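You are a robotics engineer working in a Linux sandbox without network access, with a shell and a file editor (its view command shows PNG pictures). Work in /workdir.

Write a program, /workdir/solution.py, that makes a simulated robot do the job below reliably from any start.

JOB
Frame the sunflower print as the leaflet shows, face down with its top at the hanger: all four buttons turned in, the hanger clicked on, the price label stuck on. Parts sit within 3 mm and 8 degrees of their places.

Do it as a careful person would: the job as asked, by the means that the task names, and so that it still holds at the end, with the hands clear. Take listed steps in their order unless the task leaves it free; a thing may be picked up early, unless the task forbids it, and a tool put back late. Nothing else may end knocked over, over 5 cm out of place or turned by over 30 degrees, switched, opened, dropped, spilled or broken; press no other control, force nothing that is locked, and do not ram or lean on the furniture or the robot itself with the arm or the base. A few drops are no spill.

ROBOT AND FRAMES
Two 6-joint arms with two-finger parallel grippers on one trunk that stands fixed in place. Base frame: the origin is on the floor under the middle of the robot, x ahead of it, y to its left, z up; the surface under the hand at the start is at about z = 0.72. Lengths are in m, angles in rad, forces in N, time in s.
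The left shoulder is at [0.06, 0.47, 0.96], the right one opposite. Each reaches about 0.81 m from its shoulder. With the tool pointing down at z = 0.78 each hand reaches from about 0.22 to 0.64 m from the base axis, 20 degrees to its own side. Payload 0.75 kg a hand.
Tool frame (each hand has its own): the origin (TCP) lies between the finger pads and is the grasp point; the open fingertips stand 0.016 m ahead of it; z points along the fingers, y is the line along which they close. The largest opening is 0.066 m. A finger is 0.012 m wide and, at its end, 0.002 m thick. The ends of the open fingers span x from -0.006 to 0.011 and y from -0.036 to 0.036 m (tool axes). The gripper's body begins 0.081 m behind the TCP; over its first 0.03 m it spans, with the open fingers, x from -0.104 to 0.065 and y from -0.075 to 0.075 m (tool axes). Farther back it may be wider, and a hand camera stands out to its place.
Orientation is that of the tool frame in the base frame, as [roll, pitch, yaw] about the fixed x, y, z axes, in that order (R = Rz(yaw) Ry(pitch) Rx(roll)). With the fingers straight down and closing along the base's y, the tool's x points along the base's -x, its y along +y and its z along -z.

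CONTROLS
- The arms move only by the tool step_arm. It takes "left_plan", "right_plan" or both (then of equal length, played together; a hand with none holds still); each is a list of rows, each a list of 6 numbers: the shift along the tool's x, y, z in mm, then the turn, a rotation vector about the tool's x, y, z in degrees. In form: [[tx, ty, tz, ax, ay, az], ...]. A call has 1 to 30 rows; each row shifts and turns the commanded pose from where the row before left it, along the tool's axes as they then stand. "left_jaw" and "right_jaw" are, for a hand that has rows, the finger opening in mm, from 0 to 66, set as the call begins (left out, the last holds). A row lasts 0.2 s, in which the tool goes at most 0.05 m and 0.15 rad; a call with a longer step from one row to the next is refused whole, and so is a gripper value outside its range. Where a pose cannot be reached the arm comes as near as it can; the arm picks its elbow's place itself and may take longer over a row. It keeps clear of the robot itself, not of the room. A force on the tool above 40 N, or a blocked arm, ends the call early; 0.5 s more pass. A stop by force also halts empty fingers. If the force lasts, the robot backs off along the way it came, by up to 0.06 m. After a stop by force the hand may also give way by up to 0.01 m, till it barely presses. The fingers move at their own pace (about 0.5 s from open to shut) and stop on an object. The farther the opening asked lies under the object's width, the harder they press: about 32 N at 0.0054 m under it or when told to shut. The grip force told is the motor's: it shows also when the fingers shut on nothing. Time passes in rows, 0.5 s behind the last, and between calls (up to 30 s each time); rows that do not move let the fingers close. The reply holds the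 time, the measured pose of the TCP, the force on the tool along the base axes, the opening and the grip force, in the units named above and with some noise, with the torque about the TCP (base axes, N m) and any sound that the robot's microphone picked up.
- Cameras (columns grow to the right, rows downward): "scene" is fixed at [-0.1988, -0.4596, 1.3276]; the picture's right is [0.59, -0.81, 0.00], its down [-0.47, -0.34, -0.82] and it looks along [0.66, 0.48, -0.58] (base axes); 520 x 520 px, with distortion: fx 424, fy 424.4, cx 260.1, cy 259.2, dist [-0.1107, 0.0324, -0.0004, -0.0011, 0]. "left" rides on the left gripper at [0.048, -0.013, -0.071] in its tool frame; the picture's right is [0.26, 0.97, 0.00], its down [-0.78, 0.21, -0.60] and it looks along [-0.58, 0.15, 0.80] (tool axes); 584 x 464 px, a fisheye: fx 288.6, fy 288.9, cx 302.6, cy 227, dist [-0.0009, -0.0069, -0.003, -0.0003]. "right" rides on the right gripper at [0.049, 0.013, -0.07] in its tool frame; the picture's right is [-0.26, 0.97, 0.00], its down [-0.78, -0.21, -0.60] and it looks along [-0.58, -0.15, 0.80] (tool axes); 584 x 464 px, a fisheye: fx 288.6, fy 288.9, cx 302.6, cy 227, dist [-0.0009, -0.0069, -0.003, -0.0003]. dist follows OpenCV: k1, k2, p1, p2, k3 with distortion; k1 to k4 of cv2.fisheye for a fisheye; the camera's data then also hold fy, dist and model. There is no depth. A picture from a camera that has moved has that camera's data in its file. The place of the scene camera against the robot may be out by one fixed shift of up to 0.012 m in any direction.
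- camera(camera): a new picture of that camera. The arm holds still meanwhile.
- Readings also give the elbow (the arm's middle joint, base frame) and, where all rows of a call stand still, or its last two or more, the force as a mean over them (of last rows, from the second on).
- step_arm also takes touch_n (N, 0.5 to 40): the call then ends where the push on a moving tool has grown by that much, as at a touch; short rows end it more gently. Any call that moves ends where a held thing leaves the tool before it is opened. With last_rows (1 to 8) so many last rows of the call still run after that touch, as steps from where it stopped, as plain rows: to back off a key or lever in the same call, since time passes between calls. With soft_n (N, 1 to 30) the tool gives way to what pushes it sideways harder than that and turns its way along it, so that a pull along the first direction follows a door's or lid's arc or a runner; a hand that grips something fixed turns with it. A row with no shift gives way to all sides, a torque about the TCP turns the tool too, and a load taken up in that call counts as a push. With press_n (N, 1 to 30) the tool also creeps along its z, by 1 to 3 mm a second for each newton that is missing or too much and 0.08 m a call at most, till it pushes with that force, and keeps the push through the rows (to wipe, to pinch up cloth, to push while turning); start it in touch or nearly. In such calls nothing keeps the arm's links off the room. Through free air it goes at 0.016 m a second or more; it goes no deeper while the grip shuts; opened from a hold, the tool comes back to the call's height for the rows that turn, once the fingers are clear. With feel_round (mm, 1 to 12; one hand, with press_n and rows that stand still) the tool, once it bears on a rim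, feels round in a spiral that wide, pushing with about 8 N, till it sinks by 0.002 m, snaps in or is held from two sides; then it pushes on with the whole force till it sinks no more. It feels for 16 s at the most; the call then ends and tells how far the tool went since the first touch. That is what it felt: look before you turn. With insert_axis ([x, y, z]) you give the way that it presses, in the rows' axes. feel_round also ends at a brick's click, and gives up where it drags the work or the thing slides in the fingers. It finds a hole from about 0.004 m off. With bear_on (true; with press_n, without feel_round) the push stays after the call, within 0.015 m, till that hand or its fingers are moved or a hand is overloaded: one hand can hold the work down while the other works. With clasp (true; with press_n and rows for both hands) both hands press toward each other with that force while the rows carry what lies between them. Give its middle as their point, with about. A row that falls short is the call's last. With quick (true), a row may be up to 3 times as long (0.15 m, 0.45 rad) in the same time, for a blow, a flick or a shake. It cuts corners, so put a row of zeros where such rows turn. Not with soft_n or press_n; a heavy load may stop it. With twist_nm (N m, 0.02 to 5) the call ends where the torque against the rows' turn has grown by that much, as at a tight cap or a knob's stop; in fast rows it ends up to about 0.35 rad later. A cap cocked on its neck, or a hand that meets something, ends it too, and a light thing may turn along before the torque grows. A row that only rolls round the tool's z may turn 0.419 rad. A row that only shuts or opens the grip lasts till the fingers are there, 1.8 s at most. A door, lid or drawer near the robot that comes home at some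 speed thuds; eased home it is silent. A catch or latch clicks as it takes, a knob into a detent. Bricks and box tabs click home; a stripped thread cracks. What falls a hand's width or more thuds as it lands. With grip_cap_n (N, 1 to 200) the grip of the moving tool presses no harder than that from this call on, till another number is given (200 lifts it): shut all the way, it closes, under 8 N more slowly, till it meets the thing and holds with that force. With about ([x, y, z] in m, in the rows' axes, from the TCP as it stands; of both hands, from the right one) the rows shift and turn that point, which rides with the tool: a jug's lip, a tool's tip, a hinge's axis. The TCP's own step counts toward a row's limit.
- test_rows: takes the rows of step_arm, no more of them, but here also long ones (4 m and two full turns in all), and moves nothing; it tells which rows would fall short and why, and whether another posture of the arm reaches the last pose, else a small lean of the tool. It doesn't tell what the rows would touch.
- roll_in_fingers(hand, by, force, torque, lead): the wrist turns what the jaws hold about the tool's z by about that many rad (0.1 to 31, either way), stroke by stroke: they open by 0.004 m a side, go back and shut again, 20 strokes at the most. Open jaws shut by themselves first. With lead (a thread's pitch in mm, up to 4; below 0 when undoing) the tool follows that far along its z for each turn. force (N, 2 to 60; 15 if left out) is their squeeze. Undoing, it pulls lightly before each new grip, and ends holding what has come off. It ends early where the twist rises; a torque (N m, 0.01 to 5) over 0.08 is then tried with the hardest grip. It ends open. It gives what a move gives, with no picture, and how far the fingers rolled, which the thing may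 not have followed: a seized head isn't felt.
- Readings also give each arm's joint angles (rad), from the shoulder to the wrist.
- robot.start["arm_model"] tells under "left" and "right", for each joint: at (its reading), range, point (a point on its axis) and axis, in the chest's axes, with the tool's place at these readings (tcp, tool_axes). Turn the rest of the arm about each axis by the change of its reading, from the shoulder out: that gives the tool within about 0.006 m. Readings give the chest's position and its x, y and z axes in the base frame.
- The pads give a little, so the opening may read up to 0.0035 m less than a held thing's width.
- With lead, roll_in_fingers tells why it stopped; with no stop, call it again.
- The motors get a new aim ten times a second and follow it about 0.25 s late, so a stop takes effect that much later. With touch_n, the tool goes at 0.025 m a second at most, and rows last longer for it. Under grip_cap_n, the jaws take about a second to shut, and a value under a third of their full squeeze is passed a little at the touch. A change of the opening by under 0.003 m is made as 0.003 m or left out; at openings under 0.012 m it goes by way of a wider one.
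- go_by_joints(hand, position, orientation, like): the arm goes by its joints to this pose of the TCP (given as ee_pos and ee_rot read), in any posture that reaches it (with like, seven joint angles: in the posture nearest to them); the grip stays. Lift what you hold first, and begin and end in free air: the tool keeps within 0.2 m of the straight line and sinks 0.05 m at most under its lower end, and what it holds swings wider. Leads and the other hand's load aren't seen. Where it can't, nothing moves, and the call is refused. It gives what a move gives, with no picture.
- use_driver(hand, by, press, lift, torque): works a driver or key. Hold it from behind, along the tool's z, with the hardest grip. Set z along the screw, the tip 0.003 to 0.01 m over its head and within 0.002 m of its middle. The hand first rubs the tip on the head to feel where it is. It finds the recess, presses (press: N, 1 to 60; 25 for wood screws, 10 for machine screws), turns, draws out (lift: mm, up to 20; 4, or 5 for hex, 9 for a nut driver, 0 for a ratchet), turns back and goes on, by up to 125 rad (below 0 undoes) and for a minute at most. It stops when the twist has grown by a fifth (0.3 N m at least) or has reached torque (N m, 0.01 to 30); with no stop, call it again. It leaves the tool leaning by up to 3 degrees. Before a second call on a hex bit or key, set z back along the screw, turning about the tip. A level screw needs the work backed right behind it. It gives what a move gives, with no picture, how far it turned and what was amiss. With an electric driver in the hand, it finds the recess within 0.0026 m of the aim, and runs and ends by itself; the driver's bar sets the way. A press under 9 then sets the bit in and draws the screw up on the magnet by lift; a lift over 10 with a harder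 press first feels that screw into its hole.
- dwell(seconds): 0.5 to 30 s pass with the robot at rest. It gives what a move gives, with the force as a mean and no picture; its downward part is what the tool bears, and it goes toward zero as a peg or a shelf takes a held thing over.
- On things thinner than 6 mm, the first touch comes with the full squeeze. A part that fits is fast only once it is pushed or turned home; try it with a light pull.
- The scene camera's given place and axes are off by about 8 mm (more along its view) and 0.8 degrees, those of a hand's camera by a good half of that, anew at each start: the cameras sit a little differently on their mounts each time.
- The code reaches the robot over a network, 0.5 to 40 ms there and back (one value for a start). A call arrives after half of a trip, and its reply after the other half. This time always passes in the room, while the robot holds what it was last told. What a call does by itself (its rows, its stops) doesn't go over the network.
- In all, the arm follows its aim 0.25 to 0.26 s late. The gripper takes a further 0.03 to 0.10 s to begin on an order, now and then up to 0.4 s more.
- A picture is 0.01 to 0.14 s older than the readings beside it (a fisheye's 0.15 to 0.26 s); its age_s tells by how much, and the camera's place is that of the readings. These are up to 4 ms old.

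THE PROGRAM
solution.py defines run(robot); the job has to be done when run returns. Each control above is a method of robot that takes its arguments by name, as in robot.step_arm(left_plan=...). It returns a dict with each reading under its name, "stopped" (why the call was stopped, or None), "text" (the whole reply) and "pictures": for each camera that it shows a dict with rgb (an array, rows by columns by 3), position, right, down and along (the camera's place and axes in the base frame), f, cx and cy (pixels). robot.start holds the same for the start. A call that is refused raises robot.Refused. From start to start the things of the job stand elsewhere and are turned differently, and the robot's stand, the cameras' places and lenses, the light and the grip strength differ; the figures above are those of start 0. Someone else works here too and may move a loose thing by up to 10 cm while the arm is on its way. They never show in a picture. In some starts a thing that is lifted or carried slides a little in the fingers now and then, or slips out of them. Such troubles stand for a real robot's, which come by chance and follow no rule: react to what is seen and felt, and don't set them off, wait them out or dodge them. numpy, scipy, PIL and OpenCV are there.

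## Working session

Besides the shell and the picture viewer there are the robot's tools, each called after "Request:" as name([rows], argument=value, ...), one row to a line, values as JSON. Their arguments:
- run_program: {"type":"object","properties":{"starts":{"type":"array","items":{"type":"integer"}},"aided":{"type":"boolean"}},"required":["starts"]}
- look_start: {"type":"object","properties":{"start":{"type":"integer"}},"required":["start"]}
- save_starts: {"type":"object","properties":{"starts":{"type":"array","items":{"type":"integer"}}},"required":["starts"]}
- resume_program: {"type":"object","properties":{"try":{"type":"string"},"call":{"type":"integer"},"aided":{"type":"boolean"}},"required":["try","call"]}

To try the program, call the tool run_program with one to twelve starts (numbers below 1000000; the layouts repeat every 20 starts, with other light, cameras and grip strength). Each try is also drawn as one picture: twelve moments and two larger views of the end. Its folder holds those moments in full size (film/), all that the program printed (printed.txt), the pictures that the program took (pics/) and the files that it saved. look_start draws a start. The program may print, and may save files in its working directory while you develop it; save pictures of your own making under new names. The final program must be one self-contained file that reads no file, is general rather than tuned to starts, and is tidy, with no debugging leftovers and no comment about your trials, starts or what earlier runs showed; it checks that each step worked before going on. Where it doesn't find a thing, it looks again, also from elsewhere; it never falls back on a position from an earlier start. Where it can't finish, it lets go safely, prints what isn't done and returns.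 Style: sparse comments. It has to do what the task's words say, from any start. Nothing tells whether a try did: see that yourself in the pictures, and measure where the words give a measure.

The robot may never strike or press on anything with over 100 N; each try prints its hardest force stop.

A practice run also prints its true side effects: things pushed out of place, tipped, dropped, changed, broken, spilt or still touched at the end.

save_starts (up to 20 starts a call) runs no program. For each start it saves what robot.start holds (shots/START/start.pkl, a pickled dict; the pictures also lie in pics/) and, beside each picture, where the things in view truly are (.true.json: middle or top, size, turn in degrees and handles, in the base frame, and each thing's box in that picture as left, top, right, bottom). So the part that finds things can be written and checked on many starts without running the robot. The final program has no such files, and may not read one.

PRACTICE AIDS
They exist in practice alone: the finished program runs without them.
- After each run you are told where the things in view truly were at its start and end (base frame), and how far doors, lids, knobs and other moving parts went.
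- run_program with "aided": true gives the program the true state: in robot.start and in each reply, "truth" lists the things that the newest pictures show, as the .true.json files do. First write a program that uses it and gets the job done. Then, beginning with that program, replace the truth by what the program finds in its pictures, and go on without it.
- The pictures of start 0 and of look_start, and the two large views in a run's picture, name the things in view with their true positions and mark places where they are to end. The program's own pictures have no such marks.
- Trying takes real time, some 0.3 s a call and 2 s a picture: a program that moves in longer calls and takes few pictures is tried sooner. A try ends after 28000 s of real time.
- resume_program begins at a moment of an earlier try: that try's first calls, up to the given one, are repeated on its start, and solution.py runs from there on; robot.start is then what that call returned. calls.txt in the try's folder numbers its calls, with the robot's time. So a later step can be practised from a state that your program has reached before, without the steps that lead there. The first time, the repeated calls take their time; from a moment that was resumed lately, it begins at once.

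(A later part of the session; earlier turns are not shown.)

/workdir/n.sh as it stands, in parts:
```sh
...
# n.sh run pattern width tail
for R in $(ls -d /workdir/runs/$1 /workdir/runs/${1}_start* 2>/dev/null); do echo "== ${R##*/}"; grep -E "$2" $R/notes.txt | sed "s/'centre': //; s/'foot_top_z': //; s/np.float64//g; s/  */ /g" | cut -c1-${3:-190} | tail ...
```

Request:
run_program(starts=[200,201,202,203,204,205,206,207,208,209], aided=true)

```text
start 200: the program ran to its end; ended at 411 s after 170 calls; force stops 0; side effects: none; picture: runs/090_start200/film.png
truly, at the start (base frame, m): picture frame middle [0.453, -0.057, 0.728], turned -94.0 degrees; glass pane middle [0.439, 0.305, 0.802], turned -77.0 degrees; window mat middle [0.488, -0.243, 0.802], turned -73.0 degrees; sunflower print middle [0.637, 0.324, 0.802], turned -94.0 degrees; backing board middle [0.592, -0.299, 0.802], turned -93.0 degrees; price label middle [0.278, -0.319, 0.795], turned -69.0 degrees; picture hanger middle [0.364, 0.143, 0.725], turned 173.0 degrees; left turn button middle [0.459, 0.003, 0.741], turned to 0.0 degrees (shut 0.0, open 90.0); label feeder middle [0.32, -0.303, 0.757], turned -69.0 degrees; top turn button middle [0.364, -0.104, 0.741], turned to 0.0 degrees (shut 0.0, open 90.0); sheet holder middle [0.486, -0.244, 0.731], turned -73.0 degrees; right turn button middle [0.447, -0.118, 0.741], turned to 0.0 degrees (shut 0.0, open 90.0); bottom turn button middle [0.539, -0.043, 0.741], turned to 0.0 degrees (shut 0.0, open 90.0); hanger block middle [0.34, 0.29, 0.729], turned -90.0 degrees; sheet holder middle [0.592, -0.299, 0.731], turned -93.0 degrees; sheet holder middle [0.44, 0.305, 0.731], turned -77.0 degrees
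truly, at the end (base frame, m): picture frame middle [0.412, 0.0, 0.728], turned -89.0 degrees; glass pane middle [0.412, 0.0, 0.726], turned -88.0 degrees; window mat middle [0.489, -0.243, 0.802], turned -74.0 degrees; sunflower print middle [0.637, 0.324, 0.802], turned -94.0 degrees; backing board middle [0.592, -0.299, 0.802], turned -93.0 degrees; price label middle [0.278, -0.319, 0.795], turned -69.0 degrees; picture hanger middle [0.364, 0.143, 0.725], turned 173.0 degrees; label feeder middle [0.32, -0.303, 0.757], turned -69.0 degrees; hanger block middle [0.34, 0.29, 0.729], turned -90.0 degrees; sheet holder middle [0.44, 0.305, 0.731], turned -77.0 degrees; sheet holder middle [0.486, -0.244, 0.731], turned -74.0 degrees; sheet holder middle [0.592, -0.299, 0.731], turned -93.0 degrees; top turn button middle [0.328, -0.054, 0.741], turned to 0.0 degrees (shut 0.0, open 90.0); right turn button middle [0.411, -0.061, 0.741], turned to 0.0 degrees (shut 0.0, open 90.0); left turn button middle [0.413, 0.061, 0.741], turned to 0.0 degrees (shut 0.0, open 90.0); sheet holder middle [0.639, 0.324, 0.731], turned -94.0 degrees
truly, parts that move: left turn button turns from 0 (shut) to 90 (open) degrees: 0 at the start, 0 to 0 on the way, 0 at the end; top turn button turns from 0 (shut) to 90 (open) degrees: 0 at the start, 0 to 0 on the way, 0 at the end; right turn button turns from 0 (shut) to 90 (open) degrees: 0 at the start, 0 to 0 on the way, 0 at the end; bottom turn button turns from 0 (shut) to 90 (open) degrees: 0 at the start, 0 to 0 on the way, 0 at the end
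Trying again, since the fingers missed the window mat.
Trying again, since the fingers missed the window mat.
Trying again, since the fingers missed the window mat.
Stopped, since the fingers missed the window mat. Not done: laying in the window mat, tidying up, laying in the sunflower print, laying in the backing board, turning in the bottom button, turning in the top button, turning in the right button, turning in the left button, clicking on the hanger, sticking on the label, the last check.

start 201: the program ran to its end; ended at 396 s after 154 calls; force stops 0; side effects: none; picture: runs/090_start201/film.png
truly, at the start (base frame, m): picture frame middle [0.363, -0.024, 0.728], turned -47.0 degrees; glass pane middle [0.394, 0.352, 0.802], turned -73.0 degrees; window mat middle [0.442, -0.27, 0.802], turned -90.0 degrees; sunflower print middle [0.517, 0.416, 0.802], turned -87.0 degrees; backing board middle [0.527, -0.321, 0.802], turned -94.0 degrees; price label middle [0.26, -0.308, 0.795], turned -59.0 degrees; picture hanger middle [0.308, 0.223, 0.725], turned 50.0 degrees; sheet holder middle [0.44, -0.27, 0.731], turned -90.0 degrees; label feeder middle [0.299, -0.285, 0.757], turned -59.0 degrees; sheet holder middle [0.527, -0.321, 0.731], turned -94.0 degrees; left turn button middle [0.323, 0.022, 0.741], turned to 0.0 degrees (shut 0.0, open 90.0); bottom turn button middle [0.413, 0.049, 0.741], turned to 0.0 degrees (shut 0.0, open 90.0); top turn button middle [0.336, -0.12, 0.741], turned to 0.0 degrees (shut 0.0, open 90.0); right turn button middle [0.403, -0.07, 0.741], turned to 0.0 degrees (shut 0.0, open 90.0); hanger block middle [0.29, 0.34, 0.729], turned -90.0 degrees; sheet holder middle [0.395, 0.353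, 0.731], turned -73.0 degrees
truly, at the end (base frame, m): picture frame middle [0.41, -0.003, 0.728], turned -92.0 degrees; glass pane middle [0.41, -0.003, 0.726], turned -91.0 degrees; window mat middle [0.298, -0.387, 0.764], turned 2.0 degrees; sunflower print middle [0.517, 0.416, 0.802], turned -87.0 degrees; backing board middle [0.527, -0.321, 0.802], turned -94.0 degrees; price label middle [0.26, -0.308, 0.792], turned -59.0 degrees; picture hanger middle [0.308, 0.223, 0.725], turned 50.0 degrees; label feeder middle [0.299, -0.285, 0.757], turned -59.0 degrees; hanger block middle [0.29, 0.34, 0.729], turned -90.0 degrees; sheet holder middle [0.395, 0.353, 0.731], turned -73.0 degrees; sheet holder middle [0.442, -0.27, 0.731], turned -93.0 degrees; sheet holder middle [0.518, 0.416, 0.731], turned -87.0 degrees; sheet holder middle [0.527, -0.321, 0.731], turned -94.0 degrees; top turn button middle [0.323, -0.053, 0.741], turned to 0.0 degrees (shut 0.0, open 90.0); right turn button middle [0.406, -0.064, 0.741], turned to 0.0 degrees (shut 0.0, open 90.0); left turn button middle [0.413, 0.058, 0.741], turned to 0.0 degrees (shut 0.0, open 90.0)
truly, parts that move: left turn button turns from 0 (shut) to 90 (open) degrees: 0 at the start, 0 to 0 on the way, 0 at the end; bottom turn button turns from 0 (shut) to 90 (open) degrees: 0 at the start, 0 to 0 on the way, 0 at the end; top turn button turns from 0 (shut) to 90 (open) degrees: 0 at the start, 0 to 0 on the way, 0 at the end; right turn button turns from 0 (shut) to 90 (open) degrees: 0 at the start, 0 to 0 on the way, 0 at the end
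Trying again, since the fingers missed the window mat.
Trying again, since the fingers missed the window mat.
Trying again, since the fingers missed the window mat.
Stopped, since the window mat was not found. Not done: laying in the window mat, tidying up, laying in the sunflower print, laying in the backing board, turning in the bottom button, turning in the top button, turning in the right button, turning in the left button, clicking on the hanger, sticking on the label, the last check.

start 202: the program ran to its end; ended at 407 s after 147 calls; force stops 0; side effects: none; picture: runs/090_start202/film.png
truly, at the start (base frame, m): picture frame middle [0.43, -0.023, 0.728], turned -78.0 degrees; glass pane middle [0.439, 0.344, 0.802], turned -82.0 degrees; window mat middle [0.5, -0.309, 0.802], turned -88.0 degrees; sunflower print middle [0.567, 0.313, 0.802], turned -60.0 degrees; backing board middle [0.592, -0.295, 0.802], turned -85.0 degrees; price label middle [0.322, -0.341, 0.795], turned -110.0 degrees; picture hanger middle [0.301, 0.183, 0.725], turned 14.0 degrees; label feeder middle [0.364, -0.357, 0.757], turned -110.0 degrees; sheet holder middle [0.498, -0.309, 0.731], turned -88.0 degrees; left turn button middle [0.42, 0.037, 0.741], turned to 0.0 degrees (shut 0.0, open 90.0); top turn button middle [0.357, -0.091, 0.741], turned to 0.0 degrees (shut 0.0, open 90.0); right turn button middle [0.441, -0.082, 0.741], turned to 0.0 degrees (shut 0.0, open 90.0); sheet holder middle [0.592, -0.295, 0.731], turned -85.0 degrees; hanger block middle [0.34, 0.29, 0.729], turned -90.0 degrees; bottom turn button middle [0.51, 0.014, 0.741], turned to 0.0 degrees (shut 0.0, open 90.0)
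truly, at the end (base frame, m): picture frame middle [0.402, 0.002, 0.728], turned -89.0 degrees; glass pane middle [0.402, 0.003, 0.726], turned -89.0 degrees; window mat middle [0.496, -0.309, 0.802], turned -88.0 degrees; sunflower print middle [0.567, 0.313, 0.802], turned -60.0 degrees; backing board middle [0.592, -0.295, 0.802], turned -85.0 degrees; price label middle [0.322, -0.341, 0.795], turned -110.0 degrees; picture hanger middle [0.301, 0.183, 0.725], turned 14.0 degrees; label feeder middle [0.364, -0.357, 0.757], turned -110.0 degrees; hanger block middle [0.34, 0.29, 0.729], turned -90.0 degrees; sheet holder middle [0.44, 0.345, 0.731], turned -81.0 degrees; sheet holder middle [0.498, -0.309, 0.731], turned -88.0 degrees; sheet holder middle [0.568, 0.313, 0.731], turned -60.0 degrees; sheet holder middle [0.592, -0.295, 0.731], turned -85.0 degrees; top turn button middle [0.317, -0.052, 0.741], turned to 0.0 degrees (shut 0.0, open 90.0); left turn button middle [0.402, 0.063, 0.741], turned to 0.0 degrees (shut 0.0, open 90.0); right turn button middle [0.401, -0.059, 0.741], turned to 0.0 degrees (shut 0.0, open 90.0)
truly, parts that move: left turn button turns from 0 (shut) to 90 (open) degrees: 0 at the start, 0 to 0 on the way, 0 at the end; top turn button turns from 0 (shut) to 90 (open) degrees: 0 at the start, 0 to 0 on the way, 0 at the end; right turn button turns from 0 (shut) to 90 (open) degrees: 0 at the start, 0 to 0 on the way, 0 at the end; bottom turn button turns from 0 (shut) to 90 (open) degrees: 0 at the start, 0 to 0 on the way, 0 at the end
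Trying again, since the fingers missed the window mat.
Trying again, since the fingers missed the window mat.
Trying again, since the fingers missed the window mat.
Stopped, since the fingers missed the window mat. Not done: laying in the window mat, tidying up, laying in the sunflower print, laying in the backing board, turning in the bottom button, turning in the top button, turning in the right button, turning in the left button, clicking on the hanger, sticking on the label, the last check.

start 203: the program ran to its end; ended at 439 s after 165 calls; force stops 0; side effects: none; picture: runs/090_start203/film.png
truly, at the start (base frame, m): picture frame middle [0.437, 0.022, 0.728], turned -121.0 degrees; glass pane middle [0.461, 0.318, 0.802], turned -76.0 degrees; window mat middle [0.485, -0.332, 0.802], turned -99.0 degrees; sunflower print middle [0.61, 0.33, 0.802], turned -85.0 degrees; backing board middle [0.601, -0.265, 0.802], turned -89.0 degrees; price label middle [0.315, -0.295, 0.795], turned -93.0 degrees; picture hanger middle [0.308, 0.197, 0.725], turned -143.0 degrees; label feeder middle [0.361, -0.297, 0.757], turned -93.0 degrees; top turn button middle [0.337, 0.022, 0.741], turned to 0.0 degrees (shut 0.0, open 90.0); left turn button middle [0.47, 0.073, 0.741], turned to 0.0 degrees (shut 0.0, open 90.0); right turn button middle [0.404, -0.028, 0.741], turned to 0.0 degrees (shut 0.0, open 90.0); sheet holder middle [0.483, -0.331, 0.731], turned -99.0 degrees; bottom turn button middle [0.521, -0.005, 0.741], turned to 0.0 degrees (shut 0.0, open 90.0); hanger block middle [0.34, 0.29, 0.729], turned -90.0 degrees; sheet holder middle [0.601, -0.265, 0.731], turned -89.0 degrees; sheet holder middle [0.462, 0.318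, 0.731], turned -76.0 degrees
truly, at the end (base frame, m): picture frame middle [0.411, -0.006, 0.728], turned -88.0 degrees; glass pane middle [0.411, -0.007, 0.726], turned -88.0 degrees; window mat middle [0.484, -0.332, 0.802], turned -99.0 degrees; sunflower print middle [0.61, 0.33, 0.802], turned -85.0 degrees; backing board middle [0.601, -0.265, 0.802], turned -89.0 degrees; price label middle [0.315, -0.295, 0.795], turned -93.0 degrees; picture hanger middle [0.308, 0.197, 0.725], turned -143.0 degrees; label feeder middle [0.361, -0.297, 0.757], turned -93.0 degrees; hanger block middle [0.34, 0.29, 0.729], turned -90.0 degrees; sheet holder middle [0.462, 0.318, 0.731], turned -76.0 degrees; sheet holder middle [0.483, -0.331, 0.731], turned -99.0 degrees; sheet holder middle [0.612, 0.33, 0.731], turned -85.0 degrees; top turn button middle [0.327, -0.061, 0.741], turned to 0.0 degrees (shut 0.0, open 90.0); right turn button middle [0.411, -0.067, 0.741], turned to 0.0 degrees (shut 0.0, open 90.0); sheet holder middle [0.601, -0.265, 0.731], turned -89.0 degrees; left turn button middle [0.412, 0.054, 0.741], turned to 0.0 degrees (shut 0.0, open 90.0)
truly, parts that move: top turn button turns from 0 (shut) to 90 (open) degrees: 0 at the start, 0 to 0 on the way, 0 at the end; left turn button turns from 0 (shut) to 90 (open) degrees: 0 at the start, 0 to 0 on the way, 0 at the end; right turn button turns from 0 (shut) to 90 (open) degrees: 0 at the start, 0 to 0 on the way, 0 at the end; bottom turn button turns from 0 (shut) to 90 (open) degrees: 0 at the start, 0 to 0 on the way, 0 at the end
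Trying again, since the fingers missed the window mat.
Trying again, since the fingers missed the window mat.
Trying again, since the fingers missed the window mat.
Stopped, since the fingers missed the window mat. Not done: laying in the window mat, tidying up, laying in the sunflower print, laying in the backing board, turning in the bottom button, turning in the top button, turning in the right button, turning in the left button, clicking on the hanger, sticking on the label, the last check.

start 204: the program ran to its end; ended at 404 s after 151 calls; force stops 0; side effects: framing mat is still touched; picture: runs/090_start204/film.png
truly, at the start (base frame, m): picture frame middle [0.395, 0.07, 0.728], turned -77.0 degrees; glass pane middle [0.434, 0.318, 0.802], turned -71.0 degrees; window mat middle [0.536, -0.281, 0.802], turned -61.0 degrees; sunflower print middle [0.587, 0.333, 0.802], turned -126.0 degrees; backing board middle [0.657, -0.332, 0.802], turned -83.0 degrees; price label middle [0.318, -0.276, 0.795], turned -122.0 degrees; picture hanger middle [0.306, 0.211, 0.725], turned -42.0 degrees; left turn button middle [0.383, 0.13, 0.741], turned to 0.0 degrees (shut 0.0, open 90.0); label feeder middle [0.357, -0.3, 0.757], turned -122.0 degrees; top turn button middle [0.322, 0.001, 0.741], turned to 0.0 degrees (shut 0.0, open 90.0); right turn button middle [0.406, 0.011, 0.741], turned to 0.0 degrees (shut 0.0, open 90.0); bottom turn button middle [0.474, 0.109, 0.741], turned to 0.0 degrees (shut 0.0, open 90.0); hanger block middle [0.34, 0.29, 0.729], turned -90.0 degrees; sheet holder middle [0.435, 0.319, 0.731], turned -71.0 degrees; sheet holder middle [0.534, -0.282, 0.731], turned -61.0 degrees; sheet holder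 middle [0.589, 0.332, 0.731], turned -126.0 degrees
truly, at the end (base frame, m): picture frame middle [0.415, -0.007, 0.728], turned -87.0 degrees; glass pane middle [0.415, -0.007, 0.726], turned -87.0 degrees; window mat middle [0.294, -0.39, 0.924], turned 0.0 degrees; sunflower print middle [0.587, 0.333, 0.802], turned -126.0 degrees; backing board middle [0.657, -0.332, 0.802], turned -83.0 degrees; price label middle [0.318, -0.276, 0.795], turned -122.0 degrees; picture hanger middle [0.306, 0.211, 0.725], turned -42.0 degrees; label feeder middle [0.357, -0.3, 0.757], turned -122.0 degrees; hanger block middle [0.34, 0.29, 0.729], turned -90.0 degrees; sheet holder middle [0.434, 0.319, 0.731], turned -71.0 degrees; sheet holder middle [0.537, -0.281, 0.731], turned -58.0 degrees; sheet holder middle [0.589, 0.332, 0.731], turned -126.0 degrees; top turn button middle [0.332, -0.062, 0.741], turned to 0.0 degrees (shut 0.0, open 90.0); right turn button middle [0.416, -0.067, 0.741], turned to 0.0 degrees (shut 0.0, open 90.0); left turn button middle [0.415, 0.054, 0.741], turned to 0.0 degrees (shut 0.0, open 90.0); sheet holder middle [0.657, -0.332, 0.731], turned -83.0 degrees
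truly, parts that move: left turn button turns from 0 (shut) to 90 (open) degrees: 0 at the start, 0 to 0 on the way, 0 at the end; top turn button turns from 0 (shut) to 90 (open) degrees: 0 at the start, 0 to 0 on the way, 0 at the end; right turn button turns from 0 (shut) to 90 (open) degrees: 0 at the start, 0 to 0 on the way, 0 at the end; bottom turn button turns from 0 (shut) to 90 (open) degrees: 0 at the start, 0 to 0 on the way, 0 at the end
Trying again, since the fingers missed the window mat.
Trying again, since the fingers missed the window mat.
Trying again, since the fingers missed the window mat.
Stopped, since the fingers missed the window mat. Not done: laying in the window mat, tidying up, laying in the sunflower print, laying in the backing board, turning in the bottom button, turning in the top button, turning in the right button, turning in the left button, clicking on the hanger, sticking on the label, the last check.

start 205: the program ran to its end; ended at 547 s after 206 calls; force stops 0; side effects: none; picture: runs/090_start205/film.png
truly, at the start (base frame, m): picture frame middle [0.422, 0.068, 0.728], turned -71.0 degrees; glass pane middle [0.436, 0.322, 0.802], turned -102.0 degrees; window mat middle [0.494, -0.331, 0.802], turned -90.0 degrees; sunflower print middle [0.547, 0.344, 0.802], turned -95.0 degrees; backing board middle [0.597, -0.37, 0.802], turned -108.0 degrees; price label middle [0.318, -0.303, 0.795], turned -124.0 degrees; picture hanger middle [0.264, 0.163, 0.725], turned 61.0 degrees; label feeder middle [0.356, -0.329, 0.757], turned -124.0 degrees; left turn button middle [0.405, 0.126, 0.741], turned to 0.0 degrees (shut 0.0, open 90.0); top turn button middle [0.357, -0.008, 0.741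], turned to 0.0 degrees (shut 0.0, open 90.0); right turn button middle [0.439, 0.01, 0.741], turned to 0.0 degrees (shut 0.0, open 90.0); bottom turn button middle [0.497, 0.114, 0.741], turned to 0.0 degrees (shut 0.0, open 90.0); sheet holder middle [0.493, -0.331, 0.731], turned -90.0 degrees; hanger block middle [0.34, 0.29, 0.729], turned -90.0 degrees; sheet holder middle [0.437, 0.322, 0.731], turned -102.0 degrees; sheet holder middle [0.597, -0.37, 0.731], turned -108.0 degrees
truly, at the end (base frame, m): picture frame middle [0.407, 0.002, 0.728], turned -94.0 degrees; glass pane middle [0.408, 0.002, 0.726], turned -93.0 degrees; window mat middle [0.496, -0.331, 0.802], turned -90.0 degrees; sunflower print middle [0.547, 0.344, 0.802], turned -95.0 degrees; backing board middle [0.597, -0.37, 0.802], turned -108.0 degrees; price label middle [0.318, -0.303, 0.795], turned -124.0 degrees; picture hanger middle [0.264, 0.163, 0.725], turned 61.0 degrees; label feeder middle [0.356, -0.329, 0.757], turned -124.0 degrees; hanger block middle [0.34, 0.29, 0.729], turned -90.0 degrees; sheet holder middle [0.436, 0.322, 0.731], turned -102.0 degrees; sheet holder middle [0.493, -0.331, 0.731], turned -90.0 degrees; sheet holder middle [0.549, 0.344, 0.731], turned -95.0 degrees; sheet holder middle [0.597, -0.37, 0.731], turned -108.0 degrees; left turn button middle [0.414, 0.063, 0.741], turned to 0.0 degrees (shut 0.0, open 90.0); top turn button middle [0.319, -0.044, 0.741], turned to 0.0 degrees (shut 0.0, open 90.0); right turn button middle [0.401, -0.058, 0.741], turned to 0.0 degrees (shut 0.0, open 90.0)
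truly, parts that move: left turn button turns from 0 (shut) to 90 (open) degrees: 0 at the start, 0 to 0 on the way, 0 at the end; top turn button turns from 0 (shut) to 90 (open) degrees: 0 at the start, 0 to 0 on the way, 0 at the end; right turn button turns from 0 (shut) to 90 (open) degrees: 0 at the start, 0 to 0 on the way, 0 at the end; bottom turn button turns from 0 (shut) to 90 (open) degrees: 0 at the start, 0 to 0 on the way, 0 at the end
Trying again, since the frame did not keep its place while it was measured.
Trying again, since the frame did not keep its place while it was measured.
Trying again, since the fingers missed the window mat.
Trying again, since the fingers missed the window mat.
Trying again, since the fingers missed the window mat.
Stopped, since the fingers missed the window mat. Not done: laying in the window mat, tidying up, laying in the sunflower print, laying in the backing board, turning in the bottom button, turning in the top button, turning in the right button, turning in the left button, clicking on the hanger, sticking on the label, the last check.

start 206: the program ran to its end; ended at 406 s after 172 calls; force stops 0; side effects: none; picture: runs/090_start206/film.png
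truly, at the start (base frame, m): picture frame middle [0.445, -0.082, 0.728], turned -29.0 degrees; glass pane middle [0.371, 0.345, 0.802], turned -79.0 degrees; window mat middle [0.439, -0.308, 0.802], turned -93.0 degrees; sunflower print middle [0.579, 0.309, 0.802], turned -83.0 degrees; backing board middle [0.527, -0.296, 0.802], turned -91.0 degrees; price label middle [0.255, -0.284, 0.795], turned -92.0 degrees; picture hanger middle [0.394, 0.122, 0.725], turned -97.0 degrees; left turn button middle [0.393, -0.051, 0.741], turned to 0.0 degrees (shut 0.0, open 90.0); bottom turn button middle [0.469, 0.002, 0.741], turned to 0.0 degrees (shut 0.0, open 90.0); label feeder middle [0.3, -0.286, 0.757], turned -92.0 degrees; sheet holder middle [0.437, -0.308, 0.731], turned -93.0 degrees; top turn button middle [0.449, -0.183, 0.741], turned to 0.0 degrees (shut 0.0, open 90.0); sheet holder middle [0.527, -0.296, 0.731], turned -91.0 degrees; right turn button middle [0.497, -0.114, 0.741], turned to 0.0 degrees (shut 0.0, open 90.0); hanger block middle [0.29, 0.29, 0.729], turned -90.0 degrees; sheet holder middle [0.372, 0.345, 0.731], turned -79.0 degrees
truly, at the end (base frame, m): picture frame middle [0.416, -0.002, 0.728], turned -87.0 degrees; glass pane middle [0.416, -0.001, 0.726], turned -87.0 degrees; window mat middle [0.436, -0.307, 0.802], turned -93.0 degrees; sunflower print middle [0.579, 0.309, 0.802], turned -83.0 degrees; backing board middle [0.527, -0.296, 0.802], turned -91.0 degrees; price label middle [0.255, -0.284, 0.795], turned -92.0 degrees; picture hanger middle [0.394, 0.122, 0.725], turned -97.0 degrees; label feeder middle [0.3, -0.286, 0.757], turned -92.0 degrees; sheet holder middle [0.371, 0.346, 0.731], turned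 -79.0 degrees; hanger block middle [0.29, 0.29, 0.729], turned -90.0 degrees; sheet holder middle [0.437, -0.308, 0.731], turned -93.0 degrees; sheet holder middle [0.527, -0.296, 0.731], turned -91.0 degrees; sheet holder middle [0.581, 0.309, 0.731], turned -83.0 degrees; top turn button middle [0.333, -0.058, 0.741], turned to 0.0 degrees (shut 0.0, open 90.0); right turn button middle [0.417, -0.063, 0.741], turned to 0.0 degrees (shut 0.0, open 90.0); left turn button middle [0.415, 0.059, 0.741], turned to 0.0 degrees (shut 0.0, open 90.0)
truly, parts that move: left turn button turns from 0 (shut) to 90 (open) degrees: 0 at the start, 0 to 0 on the way, 0 at the end; bottom turn button turns from 0 (shut) to 90 (open) degrees: 0 at the start, 0 to 0 on the way, 0 at the end; top turn button turns from 0 (shut) to 90 (open) degrees: 0 at the start, 0 to 0 on the way, 0 at the end; right turn button turns from 0 (shut) to 90 (open) degrees: 0 at the start, 0 to 0 on the way, 0 at the end
Trying again, since the fingers missed the window mat.
Trying again, since the fingers missed the window mat.
Trying again, since the fingers missed the window mat.
Stopped, since the fingers missed the window mat. Not done: laying in the window mat, tidying up, laying in the sunflower print, laying in the backing board, turning in the bottom button, turning in the top button, turning in the right button, turning in the left button, clicking on the hanger, sticking on the label, the last check.

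start 207: the program ran to its end; ended at 498 s after 197 calls; force stops 0; side effects: framing mat is still touched; picture: runs/090_start207/film.png
truly, at the start (base frame, m): picture frame middle [0.476, 0.002, 0.728], turned -82.0 degrees; glass pane middle [0.496, 0.304, 0.802], turned -83.0 degrees; window mat middle [0.516, -0.334, 0.802], turned -114.0 degrees; sunflower print middle [0.634, 0.315, 0.802], turned -107.0 degrees; backing board middle [0.732, -0.311, 0.802], turned -99.0 degrees; price label middle [0.31, -0.364, 0.795], turned -81.0 degrees; picture hanger middle [0.311, 0.279, 0.725], turned -180.0 degrees; label feeder middle [0.355, -0.357, 0.757], turned -81.0 degrees; sheet holder middle [0.515, -0.333, 0.731], turned -114.0 degrees; top turn button middle [0.398, -0.061, 0.741], turned to 0.0 degrees (shut 0.0, open 90.0); right turn button middle [0.482, -0.058, 0.741], turned to 0.0 degrees (shut 0.0, open 90.0); left turn button middle [0.47, 0.062, 0.741], turned to 0.0 degrees (shut 0.0, open 90.0); hanger block middle [0.39, 0.24, 0.729], turned -90.0 degrees; bottom turn button middle [0.558, 0.033, 0.741], turned to 0.0 degrees (shut 0.0, open 90.0); sheet holder middle [0.497, 0.304, 0.731], turned -83.0 degrees; sheet holder middle [0.732, -0.311, 0.731], turned -99.0 degrees
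truly, at the end (base frame, m): picture frame middle [0.404, 0.002, 0.728], turned -90.0 degrees; glass pane middle [0.404, 0.002, 0.726], turned -90.0 degrees; window mat middle [0.296, -0.388, 0.924], turned 0.0 degrees; sunflower print middle [0.634, 0.315, 0.802], turned -107.0 degrees; backing board middle [0.732, -0.311, 0.802], turned -99.0 degrees; price label middle [0.31, -0.364, 0.795], turned -81.0 degrees; picture hanger middle [0.311, 0.279, 0.725], turned -180.0 degrees; label feeder middle [0.355, -0.357, 0.757], turned -81.0 degrees; hanger block middle [0.39, 0.24, 0.729], turned -90.0 degrees; sheet holder middle [0.496, 0.305, 0.731], turned -83.0 degrees; sheet holder middle [0.516, -0.334, 0.731], turned -116.0 degrees; top turn button middle [0.318, -0.05, 0.741], turned to 0.0 degrees (shut 0.0, open 90.0); left turn button middle [0.406, 0.062, 0.741], turned to 0.0 degrees (shut 0.0, open 90.0); right turn button middle [0.402, -0.059, 0.741], turned to 0.0 degrees (shut 0.0, open 90.0); sheet holder middle [0.635, 0.314, 0.731], turned -107.0 degrees
truly, parts that move: top turn button turns from 0 (shut) to 90 (open) degrees: 0 at the start, 0 to 0 on the way, 0 at the end; right turn button turns from 0 (shut) to 90 (open) degrees: 0 at the start, 0 to 0 on the way, 0 at the end; left turn button turns from 0 (shut) to 90 (open) degrees: 0 at the start, 0 to 0 on the way, 0 at the end; bottom turn button turns from 0 (shut) to 90 (open) degrees: 0 at the start, 0 to 0 on the way, 0 at the end
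Trying again, since the fingers missed the window mat.
Trying again, since the fingers missed the window mat.
Trying again, since the fingers missed the window mat.
Stopped, since the fingers missed the window mat. Not done: laying in the window mat, tidying up, laying in the sunflower print, laying in the backing board, turning in the bottom button, turning in the top button, turning in the right button, turning in the left button, clicking on the hanger, sticking on the label, the last check.

start 208: the program ran to its end; ended at 366 s after 142 calls; force stops 0; side effects: none; picture: runs/090_start208/film.png
truly, at the start (base frame, m): picture frame middle [0.45, 0.025, 0.728], turned -52.0 degrees; glass pane middle [0.452, 0.32, 0.802], turned -80.0 degrees; window mat middle [0.464, -0.268, 0.802], turned -90.0 degrees; sunflower print middle [0.642, 0.24, 0.802], turned -101.0 degrees; backing board middle [0.585, -0.281, 0.802], turned -87.0 degrees; price label middle [0.297, -0.316, 0.795], turned -103.0 degrees; picture hanger middle [0.432, 0.187, 0.725], turned -12.0 degrees; label feeder middle [0.341, -0.327, 0.757], turned -103.0 degrees; left turn button middle [0.414, 0.074, 0.741], turned to 0.0 degrees (shut 0.0, open 90.0); sheet holder middle [0.462, -0.268, 0.731], turned -90.0 degrees; bottom turn button middle [0.505, 0.093, 0.741], turned to 0.0 degrees (shut 0.0, open 90.0); hanger block middle [0.34, 0.29, 0.729], turned -90.0 degrees; top turn button middle [0.414, -0.069, 0.741], turned to 0.0 degrees (shut 0.0, open 90.0); right turn button middle [0.485, -0.024, 0.741], turned to 0.0 degrees (shut 0.0, open 90.0); sheet holder middle [0.453, 0.32, 0.731], turned -80.0 degrees; sheet holder middle [0.585, -0.281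, 0.731], turned -87.0 degrees
truly, at the end (base frame, m): picture frame middle [0.421, 0.002, 0.728], turned -86.0 degrees; glass pane middle [0.421, 0.002, 0.726], turned -86.0 degrees; window mat middle [0.464, -0.268, 0.802], turned -92.0 degrees; sunflower print middle [0.642, 0.24, 0.802], turned -101.0 degrees; backing board middle [0.585, -0.281, 0.802], turned -87.0 degrees; price label middle [0.297, -0.316, 0.795], turned -103.0 degrees; picture hanger middle [0.432, 0.187, 0.725], turned -12.0 degrees; label feeder middle [0.341, -0.327, 0.757], turned -103.0 degrees; hanger block middle [0.34, 0.29, 0.729], turned -90.0 degrees; sheet holder middle [0.452, 0.32, 0.731], turned -80.0 degrees; sheet holder middle [0.461, -0.268, 0.731], turned -92.0 degrees; sheet holder middle [0.585, -0.281, 0.731], turned -87.0 degrees; top turn button middle [0.339, -0.055, 0.741], turned to 0.0 degrees (shut 0.0, open 90.0); right turn button middle [0.423, -0.058, 0.741], turned to 0.0 degrees (shut 0.0, open 90.0); left turn button middle [0.419, 0.063, 0.741], turned to 0.0 degrees (shut 0.0, open 90.0)
truly, parts that move: left turn button turns from 0 (shut) to 90 (open) degrees: 0 at the start, 0 to 0 on the way, 0 at the end; bottom turn button turns from 0 (shut) to 90 (open) degrees: 0 at the start, 0 to 0 on the way, 0 at the end; top turn button turns from 0 (shut) to 90 (open) degrees: 0 at the start, 0 to 0 on the way, 0 at the end; right turn button turns from 0 (shut) to 90 (open) degrees: 0 at the start, 0 to 0 on the way, 0 at the end
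Trying again, since the fingers missed the window mat.
Trying again, since the fingers missed the window mat.
Trying again, since the fingers missed the window mat.
Stopped, since the fingers missed the window mat. Not done: laying in the window mat, tidying up, laying in the sunflower print, laying in the backing board, turning in the bottom button, turning in the top button, turning in the right button, turning in the left button, clicking on the hanger, sticking on the label, the last check.

start 209: the program ran to its end; ended at 401 s after 157 calls; force stops 0; side effects: none; picture: runs/090_start209/film.png
truly, at the start (base frame, m): picture frame middle [0.379, -0.011, 0.728], turned -56.0 degrees; glass pane middle [0.441, 0.328, 0.802], turned -109.0 degrees; window mat middle [0.584, -0.29, 0.802], turned -83.0 degrees; sunflower print middle [0.581, 0.412, 0.802], turned -66.0 degrees; backing board middle [0.632, -0.136, 0.802], turned -102.0 degrees; price label middle [0.307, -0.269, 0.795], turned -114.0 degrees; picture hanger middle [0.283, 0.252, 0.725], turned -67.0 degrees; label feeder middle [0.349, -0.288, 0.757], turned -114.0 degrees; top turn button middle [0.337, -0.102, 0.741], turned to 0.0 degrees (shut 0.0, open 90.0); right turn button middle [0.411, -0.062, 0.741], turned to 0.0 degrees (shut 0.0, open 90.0); left turn button middle [0.347, 0.041, 0.741], turned to 0.0 degrees (shut 0.0, open 90.0); bottom turn button middle [0.439, 0.053, 0.741], turned to 0.0 degrees (shut 0.0, open 90.0); sheet holder middle [0.583, -0.29, 0.731], turned -83.0 degrees; hanger block middle [0.34, 0.34, 0.729], turned -90.0 degrees; sheet holder middle [0.443, 0.327, 0.731], turned -109.0 degrees; sheet holder middle [0.632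, -0.136, 0.731], turned -102.0 degrees
truly, at the end (base frame, m): picture frame middle [0.403, 0.0, 0.728], turned -90.0 degrees; glass pane middle [0.403, 0.001, 0.726], turned -90.0 degrees; window mat middle [0.585, -0.29, 0.802], turned -81.0 degrees; sunflower print middle [0.581, 0.412, 0.802], turned -66.0 degrees; backing board middle [0.632, -0.136, 0.802], turned -102.0 degrees; price label middle [0.307, -0.269, 0.795], turned -114.0 degrees; picture hanger middle [0.283, 0.252, 0.725], turned -67.0 degrees; label feeder middle [0.349, -0.288, 0.757], turned -114.0 degrees; hanger block middle [0.34, 0.34, 0.729], turned -90.0 degrees; sheet holder middle [0.442, 0.327, 0.731], turned -109.0 degrees; sheet holder middle [0.583, 0.413, 0.731], turned -66.0 degrees; sheet holder middle [0.583, -0.29, 0.731], turned -81.0 degrees; top turn button middle [0.318, -0.051, 0.741], turned to 0.0 degrees (shut 0.0, open 90.0); right turn button middle [0.401, -0.06, 0.741], turned to 0.0 degrees (shut 0.0, open 90.0); left turn button middle [0.405, 0.061, 0.741], turned to 0.0 degrees (shut 0.0, open 90.0)
truly, parts that move: top turn button turns from 0 (shut) to 90 (open) degrees: 0 at the start, 0 to 0 on the way, 0 at the end; right turn button turns from 0 (shut) to 90 (open) degrees: 0 at the start, 0 to 0 on the way, 0 at the end; left turn button turns from 0 (shut) to 90 (open) degrees: 0 at the start, 0 to 0 on the way, 0 at the end; bottom turn button turns from 0 (shut) to 90 (open) degrees: 0 at the start, 0 to 0 on the way, 0 at the end
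Trying again, since the fingers missed the window mat.
Trying again, since the fingers missed the window mat.
Trying again, since the fingers missed the window mat.
Stopped, since the fingers missed the window mat. Not done: laying in the window mat, tidying up, laying in the sunflower print, laying in the backing board, turning in the bottom button, turning in the top button, turning in the right button, turning in the left button, clicking on the hanger, sticking on the label, the last check.
```

```bash
cd /workdir && grep -h "\] gap" runs/090_start20[0-3]/notes.txt | cut -c1-100 | head -12; grep -n "calibrated\|TROUBLE\|moved\|fingers" runs/090_start205/notes.txt | cut -c1-150 | head -48; grep -h "inspect\|watch" runs/090_start20[0-9]/notes.txt | cut -c1-150 | grep inspect
```

```text
[69 168s] gap 1.800 [ 0.6599 -0.0052 -0.7509 -1.4267  0.9052 -6.0183]
[113 266s] gap 0.000 [ 0.8798 -0.7709  0.6414  0.2703  3.5326 -1.8865]
[130 311s] gap 0.000 [ 0.0501  0.0963 -0.1721 -0.2655 -1.232  -0.6951]
[150 358s] gap 0.000 [ 0.0034 -0.1482  0.0877  3.1147 -6.2458 -2.1552]
[167 403s] gap 0.000 [-0.0988  0.7124 -0.1932 -2.0306 -0.6877  4.2732]
[62 167s] gap 1.500 [-0.5349  0.4311 -0.8013 -0.5522 -1.4596 -1.8454]
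[97 248s] gap 0.000 [ 0.228   0.1916 -0.2846  0.542  -0.377   1.3667]
[110 285s] gap 0.000 [-0.4632 -0.0362  0.0729 -1.864   1.0567  4.3339]
[125 324s] gap 0.000 [-0.134   0.6021 -0.1886 -1.852  -0.0947  4.9707]
[56 150s] gap 1.800 [-0.9258 -0.6161 -0.5132  1.7833  2.6787  2.3178]
[93 243s] gap 0.000 [ 1.0803  1.1526 -0.2683 -3.5096  6.6935  0.9614]
[109 293s] gap 0.000 [ 0.4669 -0.8666 -0.1242 -1.8554  1.2149 -4.9118]
2:[5 9s] calibrated [0.7]
4:[7 15s] calibrated [0.8 1. ]
6:[10 25s] calibrated [1.6 1.4 0.6]
8:[12 30s] calibrated [1.7 1.9 1.  2.2]
10:[14 33s] calibrated [1.7 1.8 1.8 2.2 2.1]
11:[14 33s] fingers 1.000 [-0.5545 -1.754  -1.7553  0.0062  0.3979  0.0055]
12:[14 33s] calibrated [1.8 1.8 1.8 2.3 2.1 0.7]
14:[23 56s] calibrated [   6.7   12.1    2.6    6.8    3.8 1470.7    0.5]
16:[26 65s] calibrated [   1.6    2.9    1.4    2.8    2.1 1504.2    2.1    0.6]
18:[28 70s] calibrated [   1.6    2.3    1.4    2.5    2.2 1508.7    2.1    1.6    0.7]
20:[30 75s] calibrated [   1.7    2.1    1.5    2.3    2.3 1508.9    2.7    1.6    1.9    0.8]
22:[33 84s] calibrated [   1.6    2.3    1.5    2.4    2.2 1508.3    1.5    2.2    2.5    3.2    0.8]
23:[33 84s] fingers 1.000 [ 2.2184  0.0842  6.4744 -0.2091  0.1671  4.1705]
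24:[33 84s] calibrated [   1.8    1.7    1.7    2.4    2.1 1508.7    1.4    2.2    3.1    2.9    0.8    1.2]
25:[33 84s] TROUBLE survey the frame did not keep its place while it was measured 
27:[39 100s] calibrated [0.7]
29:[41 106s] calibrated [0.5 0.8]
31:[44 116s] calibrated [1.1 0.9 0.6]
33:[46 121s] calibrated [1.7 1.4 1.2 2.6]
35:[48 125s] calibrated [1.7 1.5 1.1 2.9 1.7]
36:[48 125s] fingers 1.000 [-0.5548 -1.752  -1.7589  0.0074  0.4039 -0.005 ]
37:[48 125s] calibrated [1.6 1.4 1.1 3.  1.7 0.8]
39:[57 148s] calibrated [   7.5   13.2    3.6    6.3    2.3 1475.2    0.5]
41:[60 156s] calibrated [   1.5    2.9    1.     3.1    1.5 1509.5    2.     0.7]
43:[62 162s] calibrated [   1.5    2.6    1.2    2.6    1.6 1512.8    2.     1.4    0.9]
45:[64 166s] calibrated [   1.4    2.8    1.3    2.4    1.6 1513.6    2.2    1.     1.7    0.9]
47:[67 176s] calibrated [   1.4    3.     1.4    2.5    1.5 1512.7    1.5    1.4    2.3    3.6    0.8]
48:[67 176s] fingers 1.000 [ 2.2134  0.0845  6.4763 -0.1833  0.2389  4.1978]
49:[67 176s] calibrated [   1.6    1.6    1.2    2.8    1.7 1513.4    1.4    1.5    3.6    3.3    0.9    1.5]
50:[67 176s] TROUBLE survey the frame did not keep its place while it was measured 
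52:[73 192s] calibrated [0.7]
54:[75 198s] calibrated [0.4 0.8]
56:[78 208s] calibrated [0.9 0.9 0.7]
58:[80 212s] calibrated [1.8 1.3 1.3 2.2]
60:[82 216s] calibrated [1.8 1.3 1.2 2.3 0.2]
61:[82 216s] fingers 1.000 [-0.5514 -1.7493 -1.7659  0.0044  0.39    0.0227]
62:[82 216s] calibrated [1.8 1.3 1.2 2.4 0.2 0.7]
64:[91 239s] calibrated [1.7 1.2 1.2 2.4 0.2 0.6 0.7]
66:[94 248s] calibrated [1.7 1.2 1.3 2.4 0.1 0.9 0.5 0.8]
68:[96 253s] calibrated [1.7 1.2 1.3 2.4 0.1 1.4 0.7 0.8 0.8]
70:[98 258s] calibrated [1.7 1.2 1.3 2.4 0.1 2.1 0.9 0.9 2.2 0.8]
72:[101 267s] calibrated [1.7 1.2 1.3 2.4 0.2 2.3 0.9 1.5 2.6 3.4 0.8]
73:[101 267s] fingers 1.000 [ 2.2118  0.0844  6.4742 -0.1931  0.2139  4.1003]
74:[101 267s] calibrated [1.7 1.2 1.3 2.4 0.1 2.2 1.  1.7 3.  3.2 0.8 1.4]
86:[116 305s]   moved picture frame [0.422, 0.068, 0.728] -71.0 -> [0.407, 0.002, 0.728] -90.0 tilt 0
109:[130 343s]   moved glass pane [0.436, 0.322, 0.802] -102.0 -> [0.433, 0.323, 0.847] -102.0 tilt 90
111:[131 350s]   moved glass pane [0.433, 0.323, 0.847] -102.0 -> [0.449, 0.145, 0.854] -77.0 tilt 52
112:[132 353s]   moved glass pane [0.449, 0.145, 0.854] -77.0 -> [0.418, 0.002, 0.798] -90.0 tilt 31
[103 239s] inspect [0.99 1.  ] [1.   1.   1.   0.85 0.77 1.   0.84 0.99 0.84] xy [ 0.1 -0.3] z [0.2 0.2 0.1 0.1] frame [410.6  -0.3 720.1]
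[87 220s] inspect [0.97 1.  ] [1.   1.   0.89 0.74 0.46 0.93 0.92 0.74 0.74] xy [-0.   0.1] z [0.7 0.6 0.2 0.3] frame [411.    0.9 720.3]
[82 214s] inspect [0.99 1.  ] [1.   1.   0.89 0.72 0.4  0.75 0.77 0.73 0.76] xy [-0.5  0.2] z [ 0.4  0.9  0.5 -0. ] frame [408.8  -0.5 720.4]
[86 229s] inspect [0.95 1.  ] [1.   1.   1.   1.   0.61 1.   1.   1.   1.  ] xy [ 1.1 -0.2] z [ 0.2 11.  11.3  0.4] frame [417.3  -2.9 719.1]
[105 276s] inspect [0.97 1.  ] [1.   1.   0.79 0.77 0.46 0.73 0.79 1.   0.8 ] xy [-0.3 -0.1] z [0.4 0.3 0.7 0.7] frame [417.5  -3.  719.3]
[87 223s] inspect [0.99 0.98] [0.98 0.97 0.93 0.8  0.52 0.78 0.8  0.76 0.81] xy [ 0.5 -0.6] z [0.2 0.4 0.3 0.1] frame [412.8  -1.5 720.1]
[155 394s] inspect [0.97 1.  ] [1.   1.   1.   0.73 0.4  1.   0.75 0.65 0.75] xy [-0.6  0.2] z [0.3 0.3 0.6 0.6] frame [406.2   3.1 719.7]
[106 238s] inspect [0.95 1.  ] [1.   1.   0.85 0.8  0.52 0.79 0.79 0.96 0.77] xy [-0.7 -0.1] z [ 0.4  1.2  0.7 -0.1] frame [418.5  -1.9 720.1]
[91 227s] inspect [0.97 1.  ] [1.   1.   1.   1.   0.63 1.   1.   1.   1.  ] xy [ 2.2 -0. ] z [ 0.4 11.5 11.1  0. ] frame [430.5  -0.4 720.4]
[109 270s] inspect [0.99 1.  ] [1.   1.   1.   0.82 0.62 1.   1.   0.66 0.73] xy [-0.4 -0.1] z [0.3 0.6 0.4 0.2] frame [430.1  -0.  720.4]
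[92 222s] inspect [0.99 1.  ] [1.   1.   1.   0.8  0.45 0.88 0.78 0.71 0.79] xy [-0.3 -0. ] z [ 0.3  0.6  0.3 -0. ] frame [416.2  -3.6 720.4]
[92 220s] inspect [0.97 1.  ] [1.   1.   1.   0.89 0.78 0.89 0.81 0.84 0.72] xy [-0.6 -0. ] z [0.8 0.7 0.5 0.6] frame [409.9  -1.7 720.4]
```

```bash
cd /workdir && grep -h "sight" runs/090_start205/notes.txt | grep "," | cut -c1-120; grep -h "sight" runs/0[679]*/notes.txt | grep "," | sed 's/np.float64//g; s/[()]//g' | awk '{gsub(/[][,]/,""); d=$6-$7; if (d<0.04) print $4,$5,$6,$7}' | head -30; ls runs/090_start205/pics | head -5; cat runs/090_start205/pics/$(ls runs/090_start205/pics | grep json | head -1) | cut -c1-500
```

```text
[5 9s] sight left 0.887 [np.float64(0.86), np.float64(0.79)] [0.4369 0.0645 0.7237]
[23 56s] sight right 0.877 [np.float64(0.87), np.float64(0.88)] [0.4114 0.0662 0.7248]
[39 100s] sight left 0.878 [np.float64(0.86), np.float64(0.79)] [0.4378 0.0642 0.7238]
[57 148s] sight right 0.881 [np.float64(0.86), np.float64(0.88)] [0.4116 0.0664 0.725 ]
[73 192s] sight left 0.879 [np.float64(0.86), np.float64(0.79)] [0.4382 0.064  0.7239]
[91 239s] sight right 0.885 [np.float64(0.94), np.float64(0.88)] [0.4113 0.0668 0.7248]
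left 0.841 0.86 0.83
left 0.851 0.87 0.84
left 0.852 0.85 0.81
left 0.865 0.8 0.86
left 0.834 0.87 0.93
left 0.875 0.84 0.86
right 0.866 0.85 0.81
left 0.875 0.85 0.81
right 0.877 0.87 0.88
right 0.881 0.86 0.88
left 0.838 0.85 0.82
000_left.json
000_left.png
000_right.json
000_right.png
000_scene.json
{"position": [0.292, 0.0862, 1.1107], "right": [-0.2555, 0.9667, 0.0131], "down": [0.7821, 0.1987, 0.5906], "along": [0.5683, 0.1612, -0.8069], "f": 288.6, "cx": 302.6, "cy": 227.0, "fy": 288.9, "dist": [-0.0009, -0.0069, -0.003, -0.0003], "model": "fisheye", "age_s": 0.196}
```

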